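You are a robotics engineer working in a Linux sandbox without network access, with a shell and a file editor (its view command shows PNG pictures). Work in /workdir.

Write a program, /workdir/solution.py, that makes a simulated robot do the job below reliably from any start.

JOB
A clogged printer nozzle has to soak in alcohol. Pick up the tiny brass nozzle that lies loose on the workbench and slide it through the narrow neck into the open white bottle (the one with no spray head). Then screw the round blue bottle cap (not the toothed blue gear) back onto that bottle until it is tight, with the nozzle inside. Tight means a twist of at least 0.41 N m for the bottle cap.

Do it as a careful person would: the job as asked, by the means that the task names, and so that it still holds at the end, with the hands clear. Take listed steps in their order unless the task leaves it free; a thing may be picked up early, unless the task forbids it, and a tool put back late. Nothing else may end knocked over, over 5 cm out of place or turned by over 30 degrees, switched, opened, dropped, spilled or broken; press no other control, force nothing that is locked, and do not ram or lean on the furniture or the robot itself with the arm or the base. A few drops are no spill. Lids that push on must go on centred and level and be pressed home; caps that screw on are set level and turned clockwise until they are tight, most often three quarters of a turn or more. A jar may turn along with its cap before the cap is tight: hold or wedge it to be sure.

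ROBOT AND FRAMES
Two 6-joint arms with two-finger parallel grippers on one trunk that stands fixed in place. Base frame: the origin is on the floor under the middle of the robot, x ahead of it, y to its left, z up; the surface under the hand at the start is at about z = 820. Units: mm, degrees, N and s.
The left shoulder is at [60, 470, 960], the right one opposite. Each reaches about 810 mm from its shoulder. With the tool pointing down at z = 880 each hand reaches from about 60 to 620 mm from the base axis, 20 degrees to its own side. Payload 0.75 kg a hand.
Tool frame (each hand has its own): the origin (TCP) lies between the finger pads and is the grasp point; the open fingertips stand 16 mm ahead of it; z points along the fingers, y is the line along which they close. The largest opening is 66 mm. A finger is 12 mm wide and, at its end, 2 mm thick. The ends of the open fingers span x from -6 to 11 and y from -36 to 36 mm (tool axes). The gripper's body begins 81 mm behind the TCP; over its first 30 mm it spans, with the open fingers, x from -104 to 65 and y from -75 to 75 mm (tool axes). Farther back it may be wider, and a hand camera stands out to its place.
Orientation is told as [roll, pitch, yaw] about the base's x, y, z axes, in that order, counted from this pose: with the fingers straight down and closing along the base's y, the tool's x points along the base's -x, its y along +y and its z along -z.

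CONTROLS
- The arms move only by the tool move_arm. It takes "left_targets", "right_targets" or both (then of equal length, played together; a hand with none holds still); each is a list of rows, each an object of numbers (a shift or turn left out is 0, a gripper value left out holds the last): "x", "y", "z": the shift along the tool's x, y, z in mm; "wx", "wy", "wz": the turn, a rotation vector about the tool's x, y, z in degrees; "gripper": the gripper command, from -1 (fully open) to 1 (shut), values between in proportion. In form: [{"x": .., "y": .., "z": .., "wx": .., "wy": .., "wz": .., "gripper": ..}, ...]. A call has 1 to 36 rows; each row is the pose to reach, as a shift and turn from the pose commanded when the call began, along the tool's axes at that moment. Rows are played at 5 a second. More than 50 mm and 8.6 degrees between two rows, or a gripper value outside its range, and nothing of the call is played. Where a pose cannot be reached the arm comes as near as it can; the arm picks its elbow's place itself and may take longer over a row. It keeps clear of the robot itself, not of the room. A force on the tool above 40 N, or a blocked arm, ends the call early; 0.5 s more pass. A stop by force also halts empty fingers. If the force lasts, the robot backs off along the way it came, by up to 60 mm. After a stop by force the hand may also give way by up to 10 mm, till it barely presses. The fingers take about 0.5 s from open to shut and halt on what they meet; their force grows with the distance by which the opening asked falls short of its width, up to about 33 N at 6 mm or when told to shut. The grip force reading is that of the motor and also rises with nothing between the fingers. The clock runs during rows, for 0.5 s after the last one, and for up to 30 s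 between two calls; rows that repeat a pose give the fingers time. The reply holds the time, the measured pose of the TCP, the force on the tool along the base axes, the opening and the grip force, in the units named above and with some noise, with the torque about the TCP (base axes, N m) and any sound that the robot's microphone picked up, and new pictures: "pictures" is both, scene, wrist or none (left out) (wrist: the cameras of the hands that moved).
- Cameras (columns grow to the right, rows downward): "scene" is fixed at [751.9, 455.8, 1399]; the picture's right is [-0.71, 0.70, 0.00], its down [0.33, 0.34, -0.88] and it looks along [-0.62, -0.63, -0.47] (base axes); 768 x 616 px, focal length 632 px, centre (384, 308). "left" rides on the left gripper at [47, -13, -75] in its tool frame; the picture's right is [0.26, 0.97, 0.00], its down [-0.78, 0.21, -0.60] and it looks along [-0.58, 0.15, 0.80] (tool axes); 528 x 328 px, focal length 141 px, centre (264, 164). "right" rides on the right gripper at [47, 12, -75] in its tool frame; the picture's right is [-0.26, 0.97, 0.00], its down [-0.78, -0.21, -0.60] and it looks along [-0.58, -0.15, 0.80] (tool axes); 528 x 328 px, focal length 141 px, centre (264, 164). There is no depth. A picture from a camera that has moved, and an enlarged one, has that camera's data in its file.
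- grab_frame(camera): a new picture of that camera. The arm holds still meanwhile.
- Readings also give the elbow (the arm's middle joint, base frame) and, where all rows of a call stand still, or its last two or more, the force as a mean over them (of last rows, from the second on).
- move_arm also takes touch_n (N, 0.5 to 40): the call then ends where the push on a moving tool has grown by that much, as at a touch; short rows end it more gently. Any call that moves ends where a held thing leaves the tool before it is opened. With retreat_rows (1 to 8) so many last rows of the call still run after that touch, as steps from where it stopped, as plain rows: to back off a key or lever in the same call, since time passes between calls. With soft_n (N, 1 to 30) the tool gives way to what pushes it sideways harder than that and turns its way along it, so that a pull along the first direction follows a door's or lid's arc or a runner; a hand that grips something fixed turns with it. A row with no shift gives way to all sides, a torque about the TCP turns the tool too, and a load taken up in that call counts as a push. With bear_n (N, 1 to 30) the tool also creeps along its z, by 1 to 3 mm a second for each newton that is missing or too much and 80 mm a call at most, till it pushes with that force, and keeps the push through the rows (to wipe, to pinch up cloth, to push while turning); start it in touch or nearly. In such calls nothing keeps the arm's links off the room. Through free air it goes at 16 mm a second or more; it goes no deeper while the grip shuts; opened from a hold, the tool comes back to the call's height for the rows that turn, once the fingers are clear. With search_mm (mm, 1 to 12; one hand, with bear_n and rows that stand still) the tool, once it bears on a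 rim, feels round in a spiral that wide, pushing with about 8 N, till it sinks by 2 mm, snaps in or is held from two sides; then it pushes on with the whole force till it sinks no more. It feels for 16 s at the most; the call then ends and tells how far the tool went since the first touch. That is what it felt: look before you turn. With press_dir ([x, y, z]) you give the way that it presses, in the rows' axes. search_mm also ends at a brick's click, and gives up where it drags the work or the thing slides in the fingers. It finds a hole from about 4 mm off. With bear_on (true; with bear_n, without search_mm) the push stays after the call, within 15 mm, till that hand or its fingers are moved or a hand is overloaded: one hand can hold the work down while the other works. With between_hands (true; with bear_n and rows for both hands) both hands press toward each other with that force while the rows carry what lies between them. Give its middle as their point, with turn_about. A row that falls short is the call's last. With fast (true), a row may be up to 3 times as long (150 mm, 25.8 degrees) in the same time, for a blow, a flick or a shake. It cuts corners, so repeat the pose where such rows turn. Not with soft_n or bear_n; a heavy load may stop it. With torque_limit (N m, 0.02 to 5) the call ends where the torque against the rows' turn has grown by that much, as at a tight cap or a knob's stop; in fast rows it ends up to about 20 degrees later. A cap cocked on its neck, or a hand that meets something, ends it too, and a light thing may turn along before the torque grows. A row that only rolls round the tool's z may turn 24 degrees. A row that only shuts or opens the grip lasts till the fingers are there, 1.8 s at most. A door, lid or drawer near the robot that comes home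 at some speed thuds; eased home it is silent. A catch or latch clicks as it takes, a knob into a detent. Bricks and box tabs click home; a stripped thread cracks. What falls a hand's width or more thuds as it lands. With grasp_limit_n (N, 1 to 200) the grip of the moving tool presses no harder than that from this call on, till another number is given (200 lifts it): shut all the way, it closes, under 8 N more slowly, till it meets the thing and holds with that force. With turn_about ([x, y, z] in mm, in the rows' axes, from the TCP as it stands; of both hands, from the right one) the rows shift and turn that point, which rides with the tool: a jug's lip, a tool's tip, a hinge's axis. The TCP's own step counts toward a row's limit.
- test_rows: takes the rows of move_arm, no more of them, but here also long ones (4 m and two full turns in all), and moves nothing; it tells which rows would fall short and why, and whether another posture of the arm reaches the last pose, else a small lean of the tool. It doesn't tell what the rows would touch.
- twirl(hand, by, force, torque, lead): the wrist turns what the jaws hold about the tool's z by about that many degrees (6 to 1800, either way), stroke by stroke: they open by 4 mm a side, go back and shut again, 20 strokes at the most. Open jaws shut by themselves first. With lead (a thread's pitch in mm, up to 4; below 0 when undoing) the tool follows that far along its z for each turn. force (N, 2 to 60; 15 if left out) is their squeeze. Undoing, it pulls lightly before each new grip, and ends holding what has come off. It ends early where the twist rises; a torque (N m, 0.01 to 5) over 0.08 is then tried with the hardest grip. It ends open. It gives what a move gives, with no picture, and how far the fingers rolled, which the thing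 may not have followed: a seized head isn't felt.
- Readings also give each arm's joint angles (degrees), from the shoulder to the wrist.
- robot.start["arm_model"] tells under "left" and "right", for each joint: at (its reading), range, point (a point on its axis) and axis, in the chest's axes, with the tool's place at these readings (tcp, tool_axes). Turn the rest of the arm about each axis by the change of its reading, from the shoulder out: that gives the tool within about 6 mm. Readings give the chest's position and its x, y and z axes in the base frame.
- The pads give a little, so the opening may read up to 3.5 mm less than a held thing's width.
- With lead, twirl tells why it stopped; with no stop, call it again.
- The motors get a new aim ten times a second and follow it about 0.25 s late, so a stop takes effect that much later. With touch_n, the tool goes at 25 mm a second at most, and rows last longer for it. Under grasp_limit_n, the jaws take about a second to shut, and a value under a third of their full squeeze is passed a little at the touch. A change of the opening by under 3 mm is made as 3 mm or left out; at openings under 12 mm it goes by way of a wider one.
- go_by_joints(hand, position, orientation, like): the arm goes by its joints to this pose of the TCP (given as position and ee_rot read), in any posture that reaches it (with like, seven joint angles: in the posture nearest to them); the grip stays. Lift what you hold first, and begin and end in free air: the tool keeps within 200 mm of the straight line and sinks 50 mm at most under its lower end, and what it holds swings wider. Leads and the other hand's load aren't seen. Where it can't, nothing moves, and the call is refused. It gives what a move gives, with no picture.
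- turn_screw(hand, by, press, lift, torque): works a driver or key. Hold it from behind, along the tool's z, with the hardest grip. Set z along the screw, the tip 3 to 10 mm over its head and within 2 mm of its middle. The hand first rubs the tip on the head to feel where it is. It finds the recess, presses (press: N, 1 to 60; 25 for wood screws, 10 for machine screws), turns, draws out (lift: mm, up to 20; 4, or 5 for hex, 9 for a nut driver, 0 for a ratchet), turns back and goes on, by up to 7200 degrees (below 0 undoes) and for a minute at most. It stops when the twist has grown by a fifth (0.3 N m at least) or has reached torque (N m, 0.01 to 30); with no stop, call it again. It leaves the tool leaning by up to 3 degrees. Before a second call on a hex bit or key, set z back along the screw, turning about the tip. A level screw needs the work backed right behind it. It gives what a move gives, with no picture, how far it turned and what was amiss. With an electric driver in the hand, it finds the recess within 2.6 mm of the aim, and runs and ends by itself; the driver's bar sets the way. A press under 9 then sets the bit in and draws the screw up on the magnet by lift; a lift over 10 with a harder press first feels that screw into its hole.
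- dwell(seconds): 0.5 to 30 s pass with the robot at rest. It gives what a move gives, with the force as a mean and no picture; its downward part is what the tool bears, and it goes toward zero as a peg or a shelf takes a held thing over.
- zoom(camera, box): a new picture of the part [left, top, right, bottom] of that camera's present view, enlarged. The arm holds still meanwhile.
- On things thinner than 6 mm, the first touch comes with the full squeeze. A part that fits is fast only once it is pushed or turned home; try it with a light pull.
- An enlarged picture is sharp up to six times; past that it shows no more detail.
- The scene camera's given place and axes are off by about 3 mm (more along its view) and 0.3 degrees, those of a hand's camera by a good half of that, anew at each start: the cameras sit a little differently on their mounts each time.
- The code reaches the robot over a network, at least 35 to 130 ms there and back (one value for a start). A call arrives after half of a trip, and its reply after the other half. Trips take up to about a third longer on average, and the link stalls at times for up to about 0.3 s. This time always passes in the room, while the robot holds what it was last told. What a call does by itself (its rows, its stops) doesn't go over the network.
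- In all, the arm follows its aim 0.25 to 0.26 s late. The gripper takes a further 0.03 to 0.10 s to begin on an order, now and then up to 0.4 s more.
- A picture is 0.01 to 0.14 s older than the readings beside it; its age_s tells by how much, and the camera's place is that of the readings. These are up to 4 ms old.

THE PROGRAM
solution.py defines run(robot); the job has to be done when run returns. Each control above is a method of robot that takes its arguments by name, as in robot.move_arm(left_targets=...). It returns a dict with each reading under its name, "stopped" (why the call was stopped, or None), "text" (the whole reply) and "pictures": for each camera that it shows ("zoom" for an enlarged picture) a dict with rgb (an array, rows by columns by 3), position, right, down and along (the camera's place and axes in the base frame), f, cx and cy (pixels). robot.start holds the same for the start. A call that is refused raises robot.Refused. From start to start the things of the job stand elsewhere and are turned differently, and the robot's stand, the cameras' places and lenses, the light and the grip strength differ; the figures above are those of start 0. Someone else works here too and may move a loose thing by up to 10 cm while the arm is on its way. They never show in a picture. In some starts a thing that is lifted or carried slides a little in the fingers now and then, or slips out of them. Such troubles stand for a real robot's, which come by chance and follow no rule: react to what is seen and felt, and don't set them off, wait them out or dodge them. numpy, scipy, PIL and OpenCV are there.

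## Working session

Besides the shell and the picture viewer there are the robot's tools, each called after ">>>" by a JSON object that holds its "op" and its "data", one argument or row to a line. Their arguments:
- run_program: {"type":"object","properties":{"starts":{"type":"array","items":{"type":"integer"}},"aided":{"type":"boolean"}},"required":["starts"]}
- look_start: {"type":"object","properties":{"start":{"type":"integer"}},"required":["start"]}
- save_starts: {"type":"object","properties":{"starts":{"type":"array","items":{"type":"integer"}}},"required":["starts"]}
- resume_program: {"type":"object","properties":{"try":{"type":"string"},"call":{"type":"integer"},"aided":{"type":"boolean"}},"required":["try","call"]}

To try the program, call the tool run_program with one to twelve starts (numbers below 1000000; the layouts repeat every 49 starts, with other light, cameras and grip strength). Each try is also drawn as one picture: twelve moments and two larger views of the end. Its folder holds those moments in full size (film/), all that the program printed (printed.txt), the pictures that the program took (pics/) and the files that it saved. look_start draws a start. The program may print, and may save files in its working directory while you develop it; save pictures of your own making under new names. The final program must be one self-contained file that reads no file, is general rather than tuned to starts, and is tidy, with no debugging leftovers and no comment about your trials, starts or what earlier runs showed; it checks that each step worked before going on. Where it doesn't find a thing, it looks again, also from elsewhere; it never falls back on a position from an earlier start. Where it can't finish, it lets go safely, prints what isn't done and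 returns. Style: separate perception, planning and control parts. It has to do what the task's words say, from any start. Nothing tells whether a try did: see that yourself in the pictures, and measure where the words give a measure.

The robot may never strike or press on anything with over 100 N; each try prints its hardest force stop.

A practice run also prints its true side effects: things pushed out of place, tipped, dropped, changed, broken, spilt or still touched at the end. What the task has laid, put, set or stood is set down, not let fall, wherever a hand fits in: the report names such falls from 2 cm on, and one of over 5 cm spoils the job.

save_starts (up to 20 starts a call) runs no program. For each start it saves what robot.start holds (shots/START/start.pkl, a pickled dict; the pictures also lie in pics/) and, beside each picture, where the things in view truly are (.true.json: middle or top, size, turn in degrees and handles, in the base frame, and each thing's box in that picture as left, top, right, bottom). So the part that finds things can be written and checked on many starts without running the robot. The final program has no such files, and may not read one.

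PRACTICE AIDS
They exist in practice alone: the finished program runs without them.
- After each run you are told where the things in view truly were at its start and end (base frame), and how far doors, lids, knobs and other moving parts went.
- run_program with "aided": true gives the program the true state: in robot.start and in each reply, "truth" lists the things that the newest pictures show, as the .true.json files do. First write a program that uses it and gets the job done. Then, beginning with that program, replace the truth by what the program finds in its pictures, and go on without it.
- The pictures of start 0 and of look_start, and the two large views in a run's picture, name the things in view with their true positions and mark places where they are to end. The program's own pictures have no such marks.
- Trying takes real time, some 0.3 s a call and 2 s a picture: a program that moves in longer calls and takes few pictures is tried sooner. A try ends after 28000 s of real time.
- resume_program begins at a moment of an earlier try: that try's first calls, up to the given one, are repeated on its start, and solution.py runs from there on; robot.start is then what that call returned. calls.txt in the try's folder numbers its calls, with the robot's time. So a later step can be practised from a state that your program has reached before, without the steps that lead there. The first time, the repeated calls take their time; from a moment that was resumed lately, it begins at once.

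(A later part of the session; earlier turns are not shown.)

```bash
cd /workdir; sed -n 120,260p runs/039_start159/log.txt | cut -c1-170; ls runs/039_start159 runs/039_start159/pics | head -100; sed -n 85,100p runs/039_start159/calls.txt | cut -c1-260
```

```text
[137.8 c107]      > find_cap
[137.8 c109]        = fit_cap #38 scene Pose([357.2 -76.5 814.5] [-0.8 -0.4 57.3] q0.99) moved [ -7.7 -10.5  -5.5]
[137.8 c109]      = find_cap Pose([364.1 -68.5 820. ] [ 0.   0.  57.3] q0.00)
[137.8 c109]      = plan (2.71, R[z[  1.8  14.7 -55.3] x[ -6.9 -54.9 -14.8]])
[137.8 c109]      = plan (2.71, R[z[  1.8  14.7 -55.3] x[ -6.9 -54.9 -14.8]])
[137.8 c109]      > approach Pose([364.1 -68.5 820. ] [ 0.   0.  57.3] q0.00)
[137.8 c109]        = plan (2.71, R[z[  1.8  14.7 -55.3] x[ -6.9 -54.9 -14.8]])
[141.2 c110]          grip r 50.0 -> 50.0 force 0.2
[144.4 c111]        > confirm_bottle
[144.4 c112]          = fit_bottle #39 scene Pose([473.1 -17.3 815.8] [-0.2 -0.2 57.3] q0.76) moved [-0.2 -0.1 -4.2]
[148.1 c113]          move r to [363.8 -70.3 939.8] err [-0.3  1.2  0.4] rot 0.4 w 50.0 q [ 50.  22.  84.  10.  62. -37.]
[148.1 c114]        = camera_offset #40 hand [-0.7 -2.3  0.2]
[148.1 c115]        = fit_cap #41 hand Pose([358.9 -68.4 819. ] [ 0.6 -0.2 57.3] q0.98) moved [-5.1  0.1 -1. ]
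[148.1 c115]      = approach .
[148.1 c115]      > pick Pose([364.1 -68.5 820. ] [ 0.   0.  57.3] q0.00)
[148.1 c116]        = fit_cap #42 hand Pose([358.9 -68.2 818.9] [ 0.6 -0.3 57.3] q0.98) moved [-5.1  0.2 -1.1]
[150.3 c117]          move r to [358.7 -70.1 888.7] err [-1.9  1.4 -1. ] rot 0.2 w 50.0 q [ 50.  25.  89.  10.  53. -38.]
[150.3 c118]        = fit_cap #43 hand Pose([359.7 -68.4 819.5] [ 1.  -0.  57.3] q0.94) moved [ 0.9 -0.2  0.6]
[152.2 c119]          move r to [359.6 -70.3 861.3] err [0.4 0.  1.3] rot 0.2 w 50.0 q [ 50.  28.  91.  11.  49. -39.]
[152.2 c120]        = fit_cap #44 hand Pose([360.5 -68.3 820.1] [ 1.2 -0.3 57.3] q0.93) moved [0.8 0.1 0.5]
[154.3 c121]          move r to [360.4 -70.2 847.8] err [-0.  -0.2  0.1] rot 0.3 w 50.0 q [ 50.  29.  92.  11.  47. -40.]
[154.3 c122]        = fit_cap #45 hand Pose([360.5 -68.6 820.3] [ 1.2 -0.4 57.3] q0.97) moved [ 0.1 -0.4  0.3]
[156.0 c123]          move r to [360.5 -70.6 840.1] err [ 0.1 -0.7 -0.2] rot 0.3 w 50.0 q [ 50.  30.  92.  11.  46. -40.]
[156.0 c124]        = fit_cap #46 hand Pose([360.5 -68.5 820.4] [ 1.3 -0.5 57.3] q0.92) moved [-0.   0.1  0. ]
[157.7 c125]          grip r 0 -> 30.3 force 32.7
[159.6 c126]          move r to [360.3 -70.9 864.7] err [-0.8 -2.2 -5. ] rot 0.8 w 30.3 q [ 50.  28.  91.  10.  50. -39.]
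[159.6 c127]        = fit_held_cap #47 hand Pose([ 2.5 -0.1 19.3] [-14.5  -1.4 -55.4] q0.92)
[159.6 c127]    = pick_up .
[162.8 c128]      move r to [ 359.5  -73.1 1052.4] err [ 1.1 -1.4 -3.5] rot 0.5 w 30.0 q [ 50.  19.  67.   7.  82. -33.]
[167.3 c130]      move r to [ 335.9 -380.3 1125. ] err [-0.   0.5 -0.1] rot 0.3 w 30.0 q [ 18. -15.  94.   0.  96.   0.]
[167.3 c131]    = fit_held_cap #48 hand Pose([ 1.5 -0.3 19.8] [-10.7   0.2 -56.3] q0.94)
[167.3 c134]    = plan_capping_place (2.35, [ 380. -120.  820.])
[167.3 c134]    > take
[169.7 c135]        grip l 66.0 -> 65.9 force 0.1
[172.8 c136]      > confirm_bottle
[172.8 c137]        = fit_bottle #49 scene Pose([473.1 -17.3 815.7] [-0.3 -0.3 57.3] q0.76) moved [-0.4 -0.4 -4.3]
[176.4 c138]        move l to [ 437.9   23.4 1009.5] err [ 0.6 -0.5  0.5] rot 0.2 w 65.9 q [ 50.  20. 110.  -0. -35.   0.]
[176.4 c139]      = fit_bottle #50 hand Pose([493.8   0.1 827.8] [-7.4 -5.1 56.6] q0.90) moved [-0.7  2.6  5.7]
[178.7 c140]        move l to [ 483.8  -14.1 1016.1] err [-1.2  1.6 -2.8] rot 0.5 w 65.9 q [ 50.  28.  96.   7. -30. -15.]
[178.7 c141]      = fit_bottle #51 hand Pose([495.4   2.3 825.4] [-7.7 -5.1 56.6] q0.95) moved [ 0.6  2.4 -2.5]
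[180.4 c142]        move l to [484.8 -11.8 983.6] err [ 0.7 -1.   0.7] rot 0.4 w 65.9 q [ 50.  32.  97.   5. -36. -13.]
[180.4 c143]      = fit_bottle #52 hand Pose([490.4   1.7 824.7] [-7.2 -6.  56.5] q0.79) moved [-3.5 -3.4 -0.8]
[183.6 c145]        move l to [480.7 -14.2 962.8] err [-0.7 -2.3  1.3] rot 0.5 w 65.9 q [ 50.  34.  97.   5. -37. -13.]
[183.6 c146]      = fit_bottle #53 hand Pose([488.   -0.8 825.7] [-7.2 -5.7 56.6] q0.84) moved [-2.5 -1.6  1.1]
[185.2 c147]        move l to [478.2 -16.1 963.8] err [ 0.7  0.2 -0.3] rot 0.4 w 65.9 q [ 50.  34.  97.   6. -37. -14.]
[185.2 c148]      = fit_bottle #54 hand Pose([487.8  -0.7 825.8] [-7.3 -5.8 56.5] q0.85) moved [-0.3 -0.2 -0. ]
[185.2 c148]      > grip
[188.4 c149]          move l to [477.9 -16.2 933.8] err [-0.7 -0.3 -1.3] rot 0.4 w 65.9 q [ 50.  38.  97.   5. -41. -13.]
[189.8 c150]          grip l 0 -> 60.7 force 32.3
[189.8 c151]        = fit_bottle #55 hand Pose([486.4  -1.  826.3] [-6.8 -5.3 56.6] q0.84) moved [0.  1.3 0.8]
[189.8 c151]    > carry [ -92.6 -102.3    0. ]
[197.0 c155]        move l to [477.7 -16.5 946.6] err [ 0.3  0.5 -4. ] rot 0.7 w 60.7 q [ 50.  36.  97.   5. -38. -13.]
[197.0 c156]      = fit_bottle #56 hand Pose([486.    0.6 836.3] [-6.4 -5.9 56.6] q0.81) moved [-0.1  0.  -0. ]
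[197.0 c156]        slid False Pose([107.8  -1.1   2.8] [-57.1   0.9  -5.2] q0.81)
[199.8 c157]        move l to [458.6 -36.6 946.6] err [0.2 0.7 2.5] rot 0.3 w 60.7 q [ 53.  36.  97.   6. -39. -14.]
[199.8 c158]      = fit_bottle #57 hand Pose([473.1 -17.7 827.3] [-8.4 -5.9 56.4] q0.83) moved [  1.1   0.2 -16.2]
[199.8 c158]        slid True Pose([123.8   2.    4.5] [-57.1  -0.7  -5.1] q0.83)
[199.8 c158]    > set_down
[202.5 c159]        move l to [461.9 -34.  944.6] err [0.6 0.1 3.9] rot 0.7 w 60.7 q [ 52.  36.  96.   5. -39. -12.]
[205.2 c161]        grip l 66.0 -> 65.9 force 0.0
[205.2 c162]      = fit_bottle #58 hand Pose([474.4 -16.9 826. ] [-7.4 -5.6 56.5] q0.86) moved [-2.5  0.4 -0.6]
[205.2 c162]    > grip
[207.3 c163]        move l to [464.1 -32.2 934.1] err [1.5 1.4 0.9] rot 0.5 w 65.9 q [ 52.  38.  97.   5. -40. -14.]
[208.7 c164]        grip l 0 -> 60.7 force 32.6
[208.7 c165]      = fit_bottle #59 hand Pose([475.2 -14.8 826.1] [-7.3 -5.5 56.6] q0.83) moved [1.1 2.5 0.2]
[208.7 c165]    > carry [-79.5 -85.8   0. ]
[215.7 c169]        move l to [465.2 -31.1 948.9] err [ 0.3  0.8 -3.7] rot 0.4 w 60.3 q [ 52.  36.  97.   6. -38. -14.]
[215.7 c170]      = fit_bottle #60 hand Pose([475.3 -13.6 836.4] [-7.2 -5.6 56.6] q0.83) moved [-0.1  0.2 -0. ]
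[215.7 c170]        slid False Pose([110.4  -1.    2.9] [-57.1   0.9  -5.2] q0.83)
[218.1 c171]        move l to [448.7 -47.9 948.9] err [-0.1  1.6 -2.5] rot 0.6 w 60.3 q [ 54.  36.  96.   7. -38. -15.]
[218.1 c172]      = fit_bottle #61 hand Pose([458.6 -29.5 837.7] [-7.3 -5.6 56.6] q0.78) moved [-0.2 -0.1 -0. ]
[218.1 c172]        slid False Pose([110.4  -0.9   2.9] [-57.1   0.8  -5.2] q0.78)
[220.4 c173]        move l to [432.3 -64.7 948.9] err [-0.8  0.3  4.6] rot 0.4 w 60.3 q [ 56.  36.  95.   6. -37. -14.]
[220.4 c174]      = fit_bottle #62 hand Pose([442.6 -49.6 844.6] [-7.6 -4.5 56.6] q0.82) moved [0.1 0.  0.1]
[220.4 c174]        slid False Pose([110.4  -0.9   3. ] [-57.1   0.8  -5.2] q0.82)
[222.8 c175]        move l to [415.8 -81.4 948.9] err [0.8 1.5 4.1] rot 0.5 w 60.3 q [ 58.  37.  93.   6. -37. -15.]
[222.8 c176]      = fit_bottle #63 hand Pose([429.2 -64.8 844.3] [-8.3 -4.6 56.5] q0.80) moved [-0.  0. -0.]
[222.8 c176]        slid False Pose([110.4  -0.9   2.9] [-57.1   0.8  -5.2] q0.80)
[225.1 c177]        move l to [399.4 -98.2 948.9] err [-0.4  0.1  2.1] rot 0.3 w 60.3 q [ 60.  38.  92.   6. -36. -14.]
[225.1 c178]      = fit_bottle #64 hand Pose([410.8 -83.8 842.1] [-7.8 -4.2 56.6] q0.77) moved [ 0.1  0.  -0. ]
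[225.1 c178]        slid False Pose([110.4  -1.    3. ] [-57.1   0.9  -5.2] q0.77)
[227.4 c179]        move l to [ 383.  -114.9  948.9] err [-0.4 -0.5  0.4] rot 0.3 w 60.3 q [ 62.  40.  90.   6. -35. -15.]
[227.4 c180]      = fit_bottle #65 hand Pose([ 396.1 -101.5  840.7] [-8.5 -3.9 56.5] q0.78) moved [-0.1 -0.   0.1]
[227.4 c180]        slid False Pose([110.3  -0.8   3.2] [-57.1   0.8  -5.3] q0.78)
[227.4 c180]    > set_down
[231.0 c181]        move l to [ 383.3 -115.8  930.8] err [1.6 0.7 3.6] rot 0.6 w 60.3 q [ 62.  42.  89.   5. -37. -14.]
[233.6 c183]        grip l 66.0 -> 65.9 force 0.1
[233.6 c184]      = fit_bottle #66 hand Pose([ 397.8 -100.8  825.7] [-8.3 -4.1 56.5] q0.78) moved [-3.5  4.9 -0.5]
[233.6 c184]    > grip
[235.3 c185]        move l to [ 385.  -113.8  933.8] err [ 1.1  1.4 -2.8] rot 0.5 w 65.9 q [ 62.  41.  90.   6. -37. -14.]
[237.0 c186]        grip l 0 -> 61.4 force 32.6
[237.0 c187]      = fit_bottle #67 hand Pose([ 397.2 -100.5  825.9] [-7.8 -3.8 56.6] q0.78) moved [0.8 1.2 0.5]
[238.7 c188]      move l to [ 385.2 -112.3  927.8] err [-0.3 -0.3  2.7] rot 0.6 w 61.4 q [ 62.  42.  90.   5. -38. -13.]
[238.7 c188]    > seat
[238.7 c188]      = plan_seating (-0.79, R[z[  0.    0.  -57.3] x[-12.2 -56.    0. ]])
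[244.3 c191]        move r to [ 384.6  -96.5 1052.9] err [1.1 0.5 0.7] rot 0.2 w 30.0 q [ 48.  25.  56.   3.  94. -30.]
[244.3 c192]      = fit_held_cap #68 hand Pose([ 1.3 -0.4 20.2] [-10.1   0.2 -56.4] q0.88)
[244.3 c192]      = fit_bottle #69 hand Pose([ 384.8 -104.2  820.5] [ 1.  -0.3 57.3] q0.89) moved [ 7.6 12.7  0.5]
[244.3 c192]        CAP-NECK [-2.4  9.8 34.8] tilt [-4.8 -0.3]
[248.5 c194]        move r to [ 388.2 -105.6 1036.8] err [-0.1 -0.5 -2.3] rot 0.6 w 30.0 q [ 47.  25.  60.   4.  92. -31.]
[248.5 c195]      = fit_held_cap #70 hand Pose([ 1.6 -0.2 19.7] [-10.5   0.  -56.3] q0.91)
[248.5 c195]      = fit_bottle #71 hand Pose([ 385.5 -104.4  820.7] [ 1.  -0.3 57.3] q0.89) moved [ 0.6 -0.5  0.2]
[248.5 c195]        CAP-NECK [-1.  -0.4 16. ] tilt [-5.8  1.6]
[250.4 c196]        move r to [ 388.8 -105.9 1028.5] err [ 1.3  0.7 -1.2] rot 0.5 w 30.0 q [ 46.  25.  62.   3.  90. -31.]
[250.4 c197]      = fit_held_cap #72 hand Pose([ 1.6 -0.1 19.6] [-10.4  -0.1 -56.3] q0.90)
[250.4 c197]      = fit_bottle #73 hand Pose([ 385.  -104.4  820.8] [ 1.1 -0.3 57.3] q0.91) moved [-0.   0.3  0.1]
[250.4 c197]        CAP-NECK [1.2 0.2 8.8] tilt [-5.5  1.2]
[252.2 c198]        move r to [ 388.9 -105.5 1023.5] err [ 0.2 -0.1 -0. ] rot 0.1 w 30.0 q [ 46.  24.  63.   4.  89. -31.]
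[252.2 c199]      = fit_held_cap #74 hand Pose([ 1.4 -0.1 19.7] [-10.1  -0.4 -56.4] q0.93)
[252.2 c199]      = fit_bottle #75 hand Pose([ 385.2 -104.8  820.8] [ 1.1 -0.2 57.3] q0.93) moved [ 0.1 -0.3 -0.1]
[252.2 c199]        CAP-NECK [0.2 0.3 5. ] tilt [-4.8  1.4]
[255.1 c201]      = fit_held_cap #76 hand Pose([ 1.5  0.  19.6] [-10.   -0.8 -56.4] q0.86)
[255.1 c201]      = fit_bottle #77 hand Pose([ 385.5 -104.6  820.8] [ 1.  -0.3 57.3] q0.96) moved [0.1 0.  0. ]
[255.1 c201]        CAP-NECK [-0.6  0.7 -5.1] tilt [-4.7  1.5]
[257.5 c202]        move r to [ 388.6 -105.7 1003.9] err [0.6 0.7 5.1] rot 1.1 w 30.0 q [ 47.  23.  67.   3.  84. -31.]
[257.5 c203]      = fit_held_cap #78 hand Pose([ 1.5  0.  19.5] [-10.1  -0.6 -56.4] q0.89)
[257.5 c203]      = fit_bottle #79 hand Pose([ 385.5 -104.7  820.7] [ 1.2 -0.  57.3] q0.85) moved [ 0.6  0.6 -0.1]
[257.5 c203]        CAP-NECK [ 0.2  0.4 -9.3] tilt [-3.9  0.4]
[257.5 c203]    > tighten
[257.5 c203]      > grip_on_neck -150
[257.5 c203]        > release
[261.1 c205]            grip r 50.0 -> 50.0 force 0.0
[263.1 c206]            move r to [ 389.4 -105.1 1039.1] err [-0.4 -1.5 -2.2] rot 0.4 w 50.0 q [ 47.  23.  62.   3.  89. -30.]
[264.4 c207]          grip r 50.0 -> 50.0 force 0.0
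[265.6 c208]          move r to [ 389.1 -106.5 1051.7] err [-0.7 -0.7 -1.3] rot 0.1 w 50.0 q [ 47.  23.  60.   3.  92. -30.]
[273.9 c212]          move r to [ 388.5 -105.1 1048.2] err [ 0.6 -0.1 -0.5] rot 0.2 w 50.0 q [  48.   29.   50.    1.  101. -150.]
[273.9 c213]        = fit_bottle #80 hand Pose([ 384.3 -105.1  819.5] [ 0.8 -0.6 57.3] q0.81) moved [-2.5 -2.1 -1.2]
[277.0 c214]          move r to [ 385.9 -107.4 1025. ] err [-0.9  0.6 -0.7] rot 0.5 w 50.0 q [  48.   27.   59.    1.   95. -150.]
[277.0 c215]        = fit_bottle #81 hand Pose([ 384.6 -105.2  820. ] [ 0.8 -0.6 57.3] q0.86) moved [ 0.5 -0.1  0.5]
[282.0 c217]          move r to [ 386.4 -107.4 1007.5] err [-1.3 -1.   0.7] rot 0.3 w 50.0 q [  48.   27.   62.    1.   92. -150.]
[282.0 c218]        = fit_bottle #82 hand Pose([ 389.4 -105.6  821.2] [-0.7 -0.5 57.3] q0.79) moved [ 0.4 -0.1  1.2]
[285.2 c219]          move r to [ 386.3 -107.5 1008.7] err [ 0.1  0.4 -0.7] rot 0.1 w 50.0 q [  48.   26.   63.   -0.   90. -150.]
[285.2 c220]        = fit_bottle #83 hand Pose([ 392.6 -106.1  821. ] [-1.8 -0.3 57.3] q0.74) moved [-0.1  0.1 -0.3]
[287.4 c221]          grip r 0 -> 30.3 force 33.3
[288.8 c222]          move r to [ 386.6 -107.  1004.9] err [0.4 0.3 3.8] rot 0.6 w 30.3 q [  48.   26.   64.   -1.   89. -150.]
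[290.9 c223]        roll 20.0 at -130 twist 0.07 Tool([ 386.5 -106.7 1008.6] z[  1.3   1.  -57.3]) w 30.3 LM 0.01 
[292.9 c224]        roll 20.0 at -110 twist 0.10 Tool([ 386.3 -106.6 1008.4] z[  1.5   0.9 -57.3]) w 30.3 LM -0.04 
[294.9 c225]        roll 20.0 at -90 twist 0.11 Tool([ 386.  -106.6 1008.1] z[  1.4   0.9 -57.3]) w 30.3 LM 0.05 
[297.0 c226]        roll 20.0 at -70 twist 0.07 Tool([ 386.  -106.6 1007.9] z[  1.4   1.  -57.3]) w 30.3 LM 0.04 
[299.0 c227]        roll 20.0 at -50 twist 0.12 Tool([ 386.1 -106.7 1007.8] z[  1.3   1.  -57.3]) w 30.3 LM 0.01 
[301.0 c228]        roll 20.0 at -30 twist 0.11 Tool([ 386.5 -106.5 1007.5] z[  1.4   1.1 -57.3]) w 30.3 LM 0.01 
runs/039_start159:
calls.txt
clutter134.png
clutter66.png
film
film.png
fits.pkl
log.txt
pics
printed.txt
solution.py

runs/039_start159/pics:
000_left.json
000_left.png
000_right.json
000_right.png
000_scene.json
000_scene.png
001_scene.json
001_scene.png
002_zoom.json
002_zoom.png
003_scene.json
003_scene.png
004_zoom.json
004_zoom.png
013_zoom.json
013_zoom.png
015_zoom.json
015_zoom.png
016_zoom.json
016_zoom.png
017_zoom.json
017_zoom.png
020_zoom.json
020_zoom.png
022_zoom.json
022_zoom.png
024_zoom.json
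024_zoom.png
027_zoom.json
027_zoom.png
030_zoom.json
030_zoom.png
034_zoom.json
034_zoom.png
037_zoom.json
037_zoom.png
039_zoom.json
039_zoom.png
043_zoom.json
043_zoom.png
047_zoom.json
047_zoom.png
050_zoom.json
050_zoom.png
051_zoom.json
051_zoom.png
053_zoom.json
053_zoom.png
057_zoom.json
057_zoom.png
060_zoom.json
060_zoom.png
061_zoom.json
061_zoom.png
069_scene.json
069_scene.png
070_left.json
070_left.png
071_right.json
071_right.png
072_zoom.json
072_zoom.png
073_scene.json
073_scene.png
074_zoom.json
074_zoom.png
075_scene.json
075_scene.png
076_left.json
076_left.png
077_right.json
077_right.png
080_zoom.json
080_zoom.png
086_zoom.json
086_zoom.png
088_left.json
088_left.png
090_left.json
090_left.png
094_zoom.json
094_zoom.png
098_zoom.json
098_zoom.png
104_zoom.json
104_zoom.png
106_zoom.json
85 102.8 s move_arm
86 104.4 s move_arm
87 105.9 s move_arm
88 106.0 s zoom
89 108.0 s move_arm
90 108.1 s zoom
91 110.6 s move_arm
92 110.7 s zoom
93 112.3 s zoom
94 113.6 s grab_frame
95 115.1 s grab_frame
96 120.7 s move_arm
97 121.9 s move_arm
98 123.3 s move_arm
99 123.5 s zoom
100 125.5 s move_arm
```

```bash
cd /workdir; cat dev/src/4_job.py
```

```text
# ======================================================================================
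# The job
# ======================================================================================

TIGHT_TWIST, AIMED_TWIST, LEAST_TURN = 0.41, 0.55, 140.0
CARRY_LIFT, CARRY_STAGE, MOST_CARRIES = 14.0, 28.0, 10
ATTEMPTS = 6
CAMERAS = ("scene", "left", "right")


def chosen(plan, complaint):
    """The choice of a (cost, choice) plan that is feasible."""
    if not np.isfinite(plan[0]):
        raise StepFailed(complaint)
    return plan[1]


def required(finding, complaint):
    if finding is None:
        raise StepFailed(complaint)
    return finding


def home_in(arm, see, pose, goal_for, heights, tolerance):
    """Come down to a goal in stages, looking afresh at each at the thing that sets it. Gives the thing's last pose."""
    def look(within):
        found = see(arm.side, pose, within) or see(arm.side, pose, 12 + 1.4 * within)
        if found is None or abs(found.axis @ pose.axis) < 0.8:
            raise StepFailed(f"what the {arm.side} hand was heading for is not where it was")
        return found

    pose = look(25.0)
    for height in heights:
        arm.move(goal_for(pose).shifted(height * UP), pace=max(height / 2, 4), tolerance=1 + height / 15, tries=2)
        pose = look(4.0)
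    for _ in range(4):
        goal = goal_for(pose).shifted(heights[-1] * UP)
        if length(goal.position - arm.tool.position) < tolerance:
            break
        arm.move(goal, pace=3.0, tolerance=0.7 * tolerance, tries=2)
        pose = look(4.0)
    return pose


class Search:
    """Finds the things, and keeps track of where the bottle stands."""

    def __init__(self, cameras):
        self.cameras = cameras
        self.bottle, self.bottle_models = None, OPEN_BOTTLE
        self.nozzle_axis = UP
        self.front = front_edge(cameras.first["scene"], [cameras.first[side] for side in cameras.arms])

    def see_bottle(self, camera, guess, within, lowest=80.0):
        part = np.array([(lowest, BOTTLE_RADIUS), (130.0, BOTTLE_RADIUS), (BOTTLE_HEIGHT + 4, RING_RADIUS)])
        picture = self.cameras.close_up(camera, hull_of(guess, part, within + 3))
        return fit_bottle(picture, guess, within, self.bottle_models)

    def see_neck(self, camera, guess, within):
        return self.see_bottle(camera, guess, within, lowest=125.0)

    def see_cap(self, camera, guess, within):
        return fit_cap(self.cameras.close_up(camera, hull_of(guess, CAP_PROFILE, within + 5)), guess, within)

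    def see_nozzle(self, camera, guess, within):
        """From afar, a standing and a lying nozzle may look alike; the last close look then decides."""
        nozzle = fit_nozzle(self.cameras.close_up(camera, hull_of(guess, NOZZLE_PROFILE, within + 8)), guess, within)
        if nozzle and length(nozzle.foot - self.cameras.lens(camera).eye) < 250:
            self.nozzle_axis = nozzle.axis
        return nozzle

    def glances(self, first="scene"):
        """Each camera's picture from where it is."""
        for camera in sorted(CAMERAS, key=lambda camera: camera != first):
            yield camera, self.cameras.picture(camera)

    def views(self, enlarged, first="scene"):
        """Glances first, then ever more thorough looks from other places."""
        yield from self.glances(first)
        if enlarged:
            yield from (("scene", picture) for picture in self.cameras.tiles("scene"))
        for arm in self.cameras.arms.values():
            for lookout in lookouts(arm.kinematics):
                arm.travel(lookout)
                yield arm.side, self.cameras.picture(arm.side)
                if enlarged:
                    yield from ((arm.side, picture) for picture in self.cameras.tiles(arm.side))
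            arm.rest()
            yield "scene", self.cameras.picture("scene")

    def first_seen(self, views, guesses, see, profile):
        """A thing's pose on the bench, from the first view whose guess a close-up bears out."""
        for camera, picture in views:
            for guess in guesses(picture)[:3]:
                pose = see(camera, guess, 12.0)
                if pose is not None:
                    return self.on_bench(camera, pose, profile)
        return None

    def on_bench(self, camera, pose, profile):
        """Rest a pose on the bench, by moving it along the line of sight unless that is too flat.

        A hand's camera points a few degrees off, so its line of sight is first put right by the bottle.
        """
        eye, half = self.cameras.lens(camera).eye, profile[-1, 0] / 2
        sight = pose.at(half) - eye
        if camera != "scene" and profile is not BOTTLE_PROFILE:
            seen = self.see_bottle(camera, self.bottle, 30.0)
            sight = swing(seen.at(60) - eye, self.bottle.at(60) - eye) @ sight if seen else sight
        on_end = abs(pose.axis[2]) > 0.7
        axis = np.sign(pose.axis[2]) * UP if on_end else unit(level(pose.axis))
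        z = BENCH_Z + (half if on_end else profile[:, 1].max())
        middle = eye + sight * ((z - eye[2]) / sight[2] if unit(sight)[2] < -0.45 else 1)
        return Pose(level(middle) + z * UP - half * axis, axis)

    def spot_bottle(self):
        """Where the scene camera shows the bottle, if that is about where it was."""
        seen = self.see_bottle("scene", self.bottle, 15.0)
        return seen and self.on_bench("scene", seen, BOTTLE_PROFILE)

    def glimpse_bottle(self):
        """Whether a hand's camera shows the bottle about where it was; it tells the place less well."""
        return any(self.see_bottle(side, self.bottle, 35.0) for side in self.cameras.arms)

    def find_bottle(self):
        def search(views):
            return self.first_seen(views, lambda picture: bottle_guesses(picture, self.bottle_models),
                                   self.see_bottle, BOTTLE_PROFILE)

        found = self.bottle and (self.spot_bottle() or search(islice(self.glances(), 1))
                                 or self.glimpse_bottle() and self.bottle)
        self.bottle = required(found or search(self.views(False)), "the bottle was not found")

    def confirm_bottle(self):
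        """Make sure, before a hand goes down, that the bottle has not been moved."""
        before, seen = self.bottle, self.spot_bottle()
        self.bottle = seen or before
        if length(self.bottle.foot - before.foot) > 12 or not (seen or self.glimpse_bottle()):
            raise StepFailed("the bottle is not where it was")

    def find_cap(self, first="scene"):
        cap = self.first_seen(self.views(False, first), cap_guesses, self.see_cap, CAP_PROFILE)
        return required(cap, "the cap was not found standing on the bench")

    def nozzle_in(self, views):
        def guesses(picture):
            return [Pose(middle - NOZZLE_MIDDLE * self.nozzle_axis, self.nozzle_axis)
                    for middle in nozzle_guesses(picture, BENCH_Z + nozzle_rise(self.nozzle_axis))]

        return self.first_seen(views, guesses, self.see_nozzle, NOZZLE_PROFILE)

    def find_nozzle(self, first="scene"):
        return required(self.nozzle_in(self.views(True, first)), "the nozzle was not found")

    def stray_nozzle(self):
        """Whether two cameras show a nozzle at one place on the bench."""
        nozzle = self.nozzle_in(self.glances())
        return nozzle is not None and sum(self.see_nozzle(camera, nozzle, 25.0) is not None for camera in CAMERAS) > 1

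    def bench(self):
        scene, *hands = (picture for _, picture in self.glances())
        return BenchMap(self.front, cluttered_points(scene, hands, self.bottle, self.front))


class BottleHand:
    """The hand that holds the bottle, and moves it about just clear of the bench."""

    def __init__(self, arm, search):
        self.arm, self.search = arm, search
        self.home = None
        self.around_bottle = False
        self.held = self.stood = self.unloaded_sag = None

    def grasp_for(self, bottle):
        return bottle_grasp(bottle, self.arm.kinematics.azimuth(bottle.foot))

    def look(self, *guesses):
        looks = (self.search.see_bottle(self.arm.side, guess, within) for within in (4.0, 18.0) for guess in guesses)
        return required(next(filter(None, looks), None), "the bottle does not show between the fingers")

    def take(self):
        """Come down over the neck with the fingers wide open, and grip the body."""
        arm, above = self.arm, self.grasp_for(self.search.bottle).shifted(80 * UP)
        stand_off = above.shifted(-60 * level(above.rotation[:, 2]))
        arm.grip(FULL_OPENING)
        arm.hover(stand_off)
        self.search.confirm_bottle()
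        arm.descend(stand_off)
        self.around_bottle = True
        self.stood = home_in(arm, self.search.see_bottle, self.search.bottle, self.grasp_for, (80, 50, 30), 1.2)
        self.home = self.search.bottle.foot if self.home is None else self.home
        self.grip()

    def grip(self):
        arm, goal = self.arm, self.grasp_for(self.stood)
        arm.press(goal, pace=4.0)
        if arm.tool.position[2] > goal.position[2] + 8:
            raise StepFailed("the fingers did not get down beside the bottle")
        if not 57 < arm.grip(0) < 65.5:
            raise StepFailed("the fingers did not close on the bottle")
        self.stood = self.look(self.stood)
        self.held, self.unloaded_sag = arm.tool.held(self.stood), arm.sag

    def steady(self):
        """Hold the bottle down on the bench."""
        if self.held is None:
            self.grip()
        self.arm.press(self.arm.tool.shifted(-3 * UP))

    def standing_at(self, foot):
        """The hand's pose when the bottle in it stands at a place."""
        arm = self.arm
        swung = turn([0, 0, arm.kinematics.azimuth(foot) - arm.kinematics.azimuth(self.stood.foot)])
        rotation = swung @ self.grasp_for(self.stood).rotation
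        rotation = swing(rotation @ self.held.axis, swung @ self.stood.axis) @ rotation
        return Tool.placing(self.held.foot, np.append(foot[:2], self.stood.foot[2]), rotation)

    @property
    def below(self):
        """The bottle's pose if it stood on the bench under the hand."""
        return Pose(np.append(self.arm.tool.point(self.held.foot)[:2], self.stood.foot[2]), self.stood.axis)

    def slid(self):
        """Whether the bottle has slid or swung in the fingers since it was last looked at."""
        if self.arm.width < 50:
            raise StepFailed("the bottle slipped out of the fingers")
        before, self.held = self.held, self.arm.tool.held(self.look(self.arm.tool.holding(self.held), self.below))
        shift = length(self.held.at(BAND_TOP) - before.at(BAND_TOP))
        return shift > 4 or angle_between(self.held.axis, before.axis) > 5

    def carry(self, shift):
        """Lift the bottle and take it along in short stages, for as long as it sits still in the fingers."""
        arm, start = self.arm, self.stood.foot
        arm.move(arm.tool.shifted(CARRY_LIFT * UP), pace=4.0, tolerance=2.5)
        for share in np.linspace(0, 1, int(length(shift) / CARRY_STAGE) + 2)[1:]:
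            if self.slid():
                return
            arm.move(self.standing_at(start + share * shift).shifted(CARRY_LIFT * UP), pace=7.0, tries=1)
        self.slid()

    def lower(self):
        """Go down till the bench is felt to bear the bottle. Where it does not, take the bottle back."""
        arm, foot = self.arm, self.below.foot
        standing, loaded_sag = self.standing_at(foot), arm.sag
        for depth in (4, 9, 15):
            arm.press(standing.shifted(-depth * UP), 2.0, self.unloaded_sag)
            if arm.tool.position[2] > standing.position[2] - depth + 2.2:
                return
        arm.press(standing.shifted(CARRY_LIFT * UP), 4.0, loaded_sag)
        arm.move(self.standing_at(self.stood.foot).shifted(CARRY_LIFT * UP), pace=7.0, tries=1)
        self.search.front = (foot[0] + self.stood.foot[0]) / 2 - EDGE_MARGIN
        raise StepFailed("there was no bench under the bottle")

    def set_down(self):
        """Stand the bottle on the bench, and open the fingers so that it settles flat."""
        arm = self.arm
        if arm.width > 50:
            self.lower()
        below, self.held, arm.sag = self.below, None, self.unloaded_sag
        arm.relax()
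        arm.grip(FULL_OPENING)
        before, self.stood = self.stood, self.look(below)
        self.search.bottle = Pose(self.search.bottle.foot + level(self.stood.at(BAND_TOP) - before.at(BAND_TOP)), UP)

    def move_to(self, place):
        """Bring the held bottle to a place; the fingers end open around it if it had to be moved."""
        carries = 0
        while length(place - self.search.bottle.foot) >= 15:
            if carries == MOST_CARRIES:
                raise StepFailed("the bottle keeps sliding in the fingers")
            if self.held is None:
                self.grip()
            self.carry(place - self.search.bottle.foot)
            self.set_down()
            carries += 1

    def leave(self):
        """Let go of the bottle, lift the fingers off it and draw back."""
        arm = self.arm
        if self.held is not None:
            self.set_down()
        if self.around_bottle:
            arm.grip(FULL_OPENING)
            rise = self.search.bottle.foot[2] + BOTTLE_GRIP_HEIGHT + 85 - arm.tool.position[2]
            arm.press(arm.tool.shifted(max(rise, 1) * UP), pace=6.0)
            arm.move(arm.tool.shifted(-60 * level(arm.tool.rotation[:, 2])), tries=1)
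            self.around_bottle = False
        arm.rest()

    def make_room(self, thing):
        """Stand the bottle farther from a thing."""
        plan = plan_place_aside(self.arm.kinematics, self.search.bottle, thing, self.search.bench())
        place = chosen(plan, "there is no room to move the bottle aside")
        self.take()
        self.move_to(place)
        self.leave()
        self.search.find_bottle()

    def put_back(self):
        if self.home is None:
            return
        if not self.around_bottle:
            self.search.find_bottle()
            if length(self.search.bottle.foot - self.home) < 25:
                return
            self.take()
        self.move_to(self.home)
        self.leave()


class PinchingHand:
    """A hand that picks up a small thing and keeps an eye on it."""
    name = profile = widths = opening = planner = grasp = fit = None

    def __init__(self, arm, search, see):
        self.arm, self.search, self.see = arm, search, see
        self.held = self.rotation = self.lay = None
        self.tried = []

    def plan(self, thing):
        return self.planner(self.arm.kinematics, thing, self.search.bottle, self.tried)

    def grasp_for(self, thing):
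        return self.grasp(thing, self.rotation)

    @property
    def holding(self):
        return self.held is not None and self.widths[0] < self.arm.width < self.widths[1]

    def approach(self, thing):
        """Bring the hand above a thing. Tells whether it shows there as expected."""
        arm, self.held = self.arm, None
        self.rotation = chosen(self.plan(thing), f"no hand can get at the {self.name}")
        self.tried.append(self.grasp_for(thing))
        arm.grip(self.opening)
        arm.hover(self.grasp_for(thing))
        self.search.confirm_bottle()
        arm.descend(self.grasp_for(thing).shifted(viewing_height(self.rotation) * UP))
        self.search.cameras.calibrate(arm)
        seen = self.see(arm.side, thing, 25.0)
        return seen is not None and abs(seen.axis @ thing.axis) > 0.8

    def pick(self, thing):
        """Grip a thing and lift it. For a lying one, the last step may bring the fingertips onto the bench."""
        arm, last_step = self.arm, 0 if thing.upright else 4
        heights = viewing_height(self.rotation) / 2, 22, 8, last_step
        thing = home_in(arm, self.see, thing, self.grasp_for, heights, 1.2)
        if last_step:
            arm.press(self.grasp_for(thing))
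        self.lay, self.rotation, held = thing, arm.tool.rotation, arm.tool.held(thing)
        self.held = Pose(held.foot * [1, 0, 1], unit(held.axis * [1, 0, 1]))
        arm.grip(0)
        if not self.holding:
            arm.grip(self.opening)
            raise StepFailed(f"the fingers missed the {self.name}")
        arm.move(arm.tool.shifted(25 * UP), pace=8.0, tries=1)
        self.check_hold()

    def check_hold(self, picture=None):
        """Make sure that the thing is still in the hand, and see how it sits."""
        arm = self.arm
        if not self.holding:
            raise StepFailed(f"the {self.name} slipped out of the fingers")
        if picture is None:
            picture = self.search.cameras.close_up(arm.side, hull_of(arm.tool.holding(self.held), self.profile, 10))
        self.held = self.fit(picture, arm.tool, self.held) or self.held

    @property
    def swung(self):
        """Whether the thing has swung far round in the fingers since it was picked up."""
        return self.holding and angle_between(self.rotation @ self.held.axis, self.lay.axis) > 12

    def put_down(self):
        """Set the thing down as it lay, on or near its old place."""
        arm, search = self.arm, self.search
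        if self.holding:
            plan = plan_put_down(arm.kinematics, self.held, self.rotation, self.lay, self.opening,
                                 search.bottle, search.bench())
            goal = chosen(plan, f"there is no room to put the {self.name} down")
            arm.travel(goal.shifted(25 * UP))
            arm.press(goal.shifted(-2 * UP))
            arm.grip(self.opening)
            arm.rest()
        self.held = None


class NozzleHand(PinchingHand):
    name, profile, widths, opening = "nozzle", NOZZLE_PROFILE, (3.0, 11.0), NOZZLE_OPENING
    planner, grasp, fit = map(staticmethod, (plan_nozzle_grasp, nozzle_grasp, fit_held_nozzle))

    def __init__(self, arm, search):
        super().__init__(arm, search, search.see_nozzle)

    def slide_into_bottle(self):
        """Lower the nozzle into the mouth, and let go only once it is seen to hang there."""
        arm, search = self.arm, self.search
        plan = plan_drop(drop_postures(arm.kinematics, search.bottle), self.held.axis)
        rotation = chosen(plan, "the hand cannot bring the nozzle over the bottle")

        def goal_for(bottle):
            return nozzle_drop(bottle, self.held, rotation)

        stand_off = goal_for(search.bottle).shifted(40 * UP - 40 * level(rotation[:, 2]))
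        arm.hover(stand_off)
        search.confirm_bottle()
        arm.descend(stand_off)
        self.check_hold()
        bottle = home_in(arm, search.see_neck, search.bottle, goal_for, (26, 13, 0), 2.0)
        self.check_hold()
        if length(goal_for(bottle).position - arm.tool.position) > 5:
            raise StepFailed("the nozzle does not hang in the mouth")
        self.held, thuds = None, arm.link.thuds
        arm.grip(20)
        arm.move(arm.tool.shifted(30 * UP), pace=10.0, tries=1)
        if arm.link.thuds > thuds:
            raise StepFailed("the nozzle fell beside the bottle")


class CapHand(PinchingHand):
    name, profile, widths, opening = "cap", CAP_PROFILE, (26.0, 34.0), CAP_OPENING
    planner, grasp, fit = map(staticmethod, (plan_cap_grasp, cap_grasp, fit_held_cap))

    def __init__(self, arm, search):
        super().__init__(arm, search, search.see_cap)
        self.seated, self.turned = False, 0.0
        self.offset, self.bottle_axis = np.zeros(3), UP

    @property
    def bottle(self):
        """The bottle in this arm's own terms, as far as they were learnt when the cap was set on."""
        return Pose(self.search.bottle.foot + self.offset, self.bottle_axis)

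    def see_neck(self, bottle, within):
        """See the held cap and the bottle in one picture. Gives the bottle's pose, if enough of it shows."""
        arm = self.arm
        points = np.vstack([hull_of(arm.tool.holding(self.held), CAP_PROFILE, 8.0),
                            hull_of(bottle, BOTTLE_PROFILE[BOTTLE_PROFILE[:, 0] >= 120], within + 2)])
        picture = self.search.cameras.close_up(arm.side, points)
        self.check_hold(picture)
        cap = arm.tool.holding(self.held)
        picture.hide(hull_of(cap, CAP_PROFILE), picture.scale(cap.foot))
        seen = fit_bottle(picture, bottle, within, OPEN_BOTTLE)
        return seen if seen and seen.quality > 0.62 else None

    def seat(self):
        """Set the cap level on the neck. Where it lands on the rim instead, lift it and allow for the miss.

        The first look is taken from the side, where the cap does not hide the neck.
        """
        arm, bottle, allowance = self.arm, self.bottle, np.zeros(3)
        plan = plan_seating(arm.kinematics, bottle, self.held)
        rotation = chosen(plan, "the hand cannot bring the cap over the neck")

        def goal(gap):
            return cap_over_neck(bottle, self.held, rotation).shifted(gap * bottle.axis + allowance)

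        def miss():
            return arm.tool.point(self.held.foot) - bottle.at(BOTTLE_HEIGHT)

        def look(within):
            return required(self.see_neck(bottle, within), "the neck does not show under the cap")

        arm.travel(goal(35).shifted(-22 * rotation[:, 0]))
        bottle = self.see_neck(bottle, 25.0) or look(40.0)
        arm.move(goal(18), pace=4.0, tolerance=1.5, tries=2)
        for _ in range(10):
            for gap in (10, 5):
                bottle = look(4.0)
                arm.move(goal(gap), pace=3.0, tries=1)
            bottle = self.see_neck(bottle, 4.0) or bottle
            arm.sink(goal(-7), bottle.axis)
            bottle = self.see_neck(bottle, 4.0) or bottle
            if miss() @ bottle.axis < -2.5:
                arm.press(goal(-CAP_SEAT_DEPTH - 5), pace=2.0)
                bottle = self.see_neck(bottle, 4.0) or bottle
            if miss() @ bottle.axis < 2 - CAP_SEAT_DEPTH:
                self.seated, self.turned, self.search.bottle_models = True, 0.0, CAPPED_BOTTLE
                self.offset, self.bottle_axis = bottle.foot - self.search.bottle.foot, bottle.axis
                return
            allowance = allowance - 0.5 * level(miss())
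            arm.press(arm.tool.shifted((16 - miss() @ bottle.axis) * bottle.axis))
        raise StepFailed("the cap did not go onto the neck")

    @property
    def ready_to_turn(self):
        """Whether the cap sits on the wrist's axis, and the wrist has room to turn."""
        return (self.holding and self.arm.roll_angle < 150 and angle_between(self.held.axis, -UP) < 8
                and length(level(self.held.at(CAP_HEIGHT / 2))) < 3.5)

    def release(self):
        """Open the fingers around the cap on the bottle, and lift them off."""
        if self.seated and self.held is not None:
            self.held = None
            self.arm.relax()
            self.arm.grip(CAP_OPENING)
            self.arm.press(self.arm.tool.shifted(30 * UP), pace=6.0)

    def grip_on_neck(self, roll):
        """Take hold of the seated cap from straight above, with the wrist wound to an angle, and bear lightly on it."""
        arm, search = self.arm, self.search
        rotation = aim(arm.kinematics.azimuth(search.bottle.foot), 0, roll)

        def goal_for(bottle):
            return cap_grasp(Pose(bottle.at(BOTTLE_HEIGHT - CAP_SEAT_DEPTH), bottle.axis), rotation)

        self.release()
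        arm.grip(CAP_OPENING)
        arm.travel(goal_for(self.bottle).shifted(40 * UP))
        home_in(arm, search.see_neck, self.bottle, goal_for, (18, 0), 1.2)
        self.held = Pose(CAP_GRIP + CAP_HEIGHT / 2 * UP, -UP)
        arm.grip(0)
        if not self.holding:
            raise StepFailed("the fingers missed the cap on the bottle")
        arm.press(arm.tool.shifted(-4 * UP))

    def tighten(self):
        """Turn the cap clockwise till its twist, beyond the wrist's own friction, is as aimed or the fingers slip."""
        arm, running, twists = self.arm, [0.07], []
        while self.turned < 1500:
            if not self.ready_to_turn:
                self.grip_on_neck(-150)
            angle = 5.0 if twists else 20.0
            stopped = arm.roll(angle, THREAD_PITCH * angle / 360, **({} if twists else {"torque_limit": 0.45}))
            self.turned += angle
            twist = arm.twist - np.median(running)
            if twist < 0.12 and not stopped and len(twists) % 4 == 0:
                running, twists = running + [arm.twist], []
                continue
            if twist > 0.25 and self.turned < LEAST_TURN:
                break
            twists.append(twist)
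            if twist >= AIMED_TWIST or len(twists) > 5 and max(twists[-4:]) < max(twists[:-4]) + 0.02:
                break
        if not LEAST_TURN <= self.turned < 1500:
            self.take_off()
            raise StepFailed("the cap did not run onto the thread")
        if max(twists) < TIGHT_TWIST:
            raise StepFailed("the cap did not get tight")

    def take_off(self):
        """Undo the cap and lift it, so that it can be set on anew."""
        arm, back = self.arm, min(self.turned, 270) + 25
        if arm.roll_angle - back < -155:
            self.grip_on_neck(150)
        arm.roll(-back, -THREAD_PITCH * back / 360)
        arm.press(arm.tool.shifted(25 * UP))
        if self.holding:
            self.seated, self.search.bottle_models = False, OPEN_BOTTLE

    def check_seat(self):
        """See that the cap sits level and down on the neck."""
        if not (self.search.see_neck(self.arm.side, self.bottle, 12.0) or self.search.spot_bottle()):
            raise StepFailed("the cap does not show level and down on the neck")


class Job:
    """The steps of the job. Each can be begun again from the state that a failed try has left."""

    def __init__(self, robot):
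        link = Link(robot)
        left, right = self.arms = Arm(link, "left"), Arm(link, "right")
        self.search = Search(Cameras(link, self.arms))
        self.nozzle_hands = [NozzleHand(arm, self.search) for arm in self.arms]
        self.bottle_hand, self.cap_hand = BottleHand(left, self.search), CapHand(right, self.search)

    def pick_up(self, hands, find):
        """Take a thing with the hand that gets at it best; the bottle is moved aside if it is in the way."""
        thing = find()
        for _ in range(3):
            beside_bottle = length(level(thing.foot - self.search.bottle.foot)) < 140
            if beside_bottle and min(hand.plan(thing)[0] for hand in hands) > CROWDED:
                self.cap_hand.arm.rest()
                self.bottle_hand.make_room(thing)
            hand = min(hands, key=lambda hand: hand.plan(thing)[0])
            for arm in self.arms:
                if arm is not hand.arm:
                    arm.rest()
            if hand.approach(thing):
                hand.pick(thing)
                return hand
            thing = find(hand.arm.side)
        raise StepFailed(f"the {hands[0].name} is not where it was seen")

    def put_nozzle_in(self):
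        self.search.find_bottle()
        hand = next((hand for hand in self.nozzle_hands if hand.holding), None)
        hand = hand or self.pick_up(self.nozzle_hands, self.search.find_nozzle)
        hand.slide_into_bottle()
        hand.arm.rest()
        if self.search.stray_nozzle():
            raise StepFailed("the nozzle is on the bench again")

    def screw_cap_on(self):
        search, bottle_hand, cap_hand = self.search, self.bottle_hand, self.cap_hand
        search.find_bottle()
        if not cap_hand.seated and cap_hand.swung:
            cap_hand.put_down()
        if not cap_hand.seated and not cap_hand.holding:
            self.pick_up([cap_hand], search.find_cap)
        cap_hand.arm.rest()
        if not cap_hand.seated:
            cap_hand.check_hold()
        plan = plan_capping_place(bottle_hand.arm.kinematics, cap_hand.arm.kinematics, search.bottle, search.bench())
        place = chosen(plan, "there is no place where both hands can work on the bottle")
        bottle_hand.take()
        bottle_hand.move_to(place)
        bottle_hand.steady()
        if not cap_hand.seated:
            cap_hand.seat()
        cap_hand.tighten()
        cap_hand.release()
        cap_hand.check_seat()
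        cap_hand.arm.rest()

    def put_things_down(self):
        for hand in (*self.nozzle_hands, self.cap_hand):
            hand.put_down()

    def step_back(self):
        """Leave the bottle standing free, and bring both hands up and away."""
        for action in (self.cap_hand.release, self.cap_hand.arm.rest, self.bottle_hand.leave):
            for _ in range(3):
                try:
                    action()
                    break
                except Exception as failure:
                    print(f"While stepping back: {failure}.")

    def persist(self, step, missing):
        """Try a step till it works; else say what is not done. Whatever goes wrong, the hands step back."""
        for _ in range(ATTEMPTS):
            try:
                step()
                return True
            except Exception as failure:
                print(f"Setback: {failure}.")
                self.step_back()
        print(f"Not done: {missing}.")
        return False


def run(robot):
    job = Job(robot)
    done = (job.persist(job.put_nozzle_in, "the nozzle is not in the bottle, and the cap is not on")
            and job.persist(job.screw_cap_on, "the cap is not on tight"))
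    job.persist(job.bottle_hand.put_back, "the bottle is not back in its place")
    job.persist(job.put_things_down, "a hand still holds something")
    if done:
        print("The nozzle is in the bottle, and the cap is on tight.")
```

```bash
cd /workdir/runs/039_start159; ls pics | grep png | sed -n 48,64p | tr '\n' ' '; cat printed.txt; grep -n "" calls.txt | sed -n 88,101p
```

```text
112_left.png 117_zoom.png 127_zoom.png 128_scene.png 129_zoom.png 132_zoom.png 135_zoom.png 136_zoom.png 137_zoom.png 139_zoom.png 141_zoom.png 143_zoom.png 146_zoom.png 149_zoom.png 154_zoom.png 155_scene.png 156_left.png Setback: the bottle does not show between the fingers.
The nozzle is in the bottle, and the cap is on tight.
88:88 106.0 s zoom
89:89 108.0 s move_arm
90:90 108.1 s zoom
91:91 110.6 s move_arm
92:92 110.7 s zoom
93:93 112.3 s zoom
94:94 113.6 s grab_frame
95:95 115.1 s grab_frame
96:96 120.7 s move_arm
97:97 121.9 s move_arm
98:98 123.3 s move_arm
99:99 123.5 s zoom
100:100 125.5 s move_arm
101:101 128.3 s move_arm
```

```bash
cd /workdir/runs/039_start159; ls pics | grep png | tr '\n' ' '; sed -n 1,60p /workdir/dev/mont.py
```

```text
000_left.png 000_right.png 000_scene.png 001_scene.png 002_zoom.png 003_scene.png 004_zoom.png 013_zoom.png 015_zoom.png 016_zoom.png 017_zoom.png 020_zoom.png 022_zoom.png 024_zoom.png 027_zoom.png 030_zoom.png 034_zoom.png 037_zoom.png 039_zoom.png 043_zoom.png 047_zoom.png 050_zoom.png 051_zoom.png 053_zoom.png 057_zoom.png 060_zoom.png 061_zoom.png 069_scene.png 070_left.png 071_right.png 072_zoom.png 073_scene.png 074_zoom.png 075_scene.png 076_left.png 077_right.png 080_zoom.png 086_zoom.png 088_left.png 090_left.png 094_zoom.png 098_zoom.png 104_zoom.png 106_zoom.png 109_zoom.png 110_zoom.png 111_left.png 112_left.png 117_zoom.png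 127_zoom.png 128_scene.png 129_zoom.png 132_zoom.png 135_zoom.png 136_zoom.png 137_zoom.png 139_zoom.png 141_zoom.png 143_zoom.png 146_zoom.png 149_zoom.png 154_zoom.png 155_scene.png 156_left.png 157_right.png 160_zoom.png 162_zoom.png 165_left.png 167_left.png 170_zoom.png 172_zoom.png 176_zoom.png 181_zoom.png 184_zoom.png 188_zoom.png 191_zoom.png 197_zoom.png 199_zoom.png 201_zoom.png 204_zoom.png 206_zoom.png 208_zoom.png 212_zoom.png 216_zoom.png 221_zoom.png 225_zoom.png 227_zoom.png 229_zoom.png 231_zoom.png 233_zoom.png 244_zoom.png 247_zoom.png 250_zoom.png 252_zoom.png 278_zoom.png 287_zoom.png 292_zoom.png 295_zoom.png 300_zoom.png 302_zoom.png 305_zoom.png 307_zoom.png 309_zoom.png 313_zoom.png import sys,cv2,numpy as np
def mont(paths,out,cols=3,scale=1.0,labels=None):
    ims=[]
    for i,p in enumerate(paths):
        im=cv2.imread(p) if isinstance(p,str) else p.copy()
        if scale!=1: im=cv2.resize(im,None,fx=scale,fy=scale,interpolation=cv2.INTER_AREA if scale<1 else cv2.INTER_CUBIC)
        lab=labels[i] if labels else (p[-28:] if isinstance(p,str) else str(i))
        cv2.putText(im,str(lab),(4,14),cv2.FONT_HERSHEY_SIMPLEX,0.5,(0,0,0),3);cv2.putText(im,str(lab),(4,14),cv2.FONT_HERSHEY_SIMPLEX,0.5,(0,255,255),1)
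        ims.append(im)
    h=max(i.shape[0] for i in ims);w=max(i.shape[1] for i in ims)
    rows=(len(ims)+cols-1)//cols
    M=np.zeros((rows*h,cols*w,3),np.uint8)
    for k,im in enumerate(ims):
        r,c=divmod(k,cols);M[r*h:r*h+im.shape[0],c*w:c*w+im.shape[1]]=im
    cv2.imwrite(out,M)
if __name__=='__main__':
    mont(sys.argv[4:],sys.argv[1],int(sys.argv[2]),float(sys.argv[3]))
```

```bash
cd /workdir/runs/039_start159/pics; python /workdir/dev/mont.py /workdir/dev/m1.png 3 0.85 104_zoom.png 106_zoom.png 109_zoom.png 110_zoom.png 111_left.png 112_left.png 117_zoom.png
```

```text
(no output)
```

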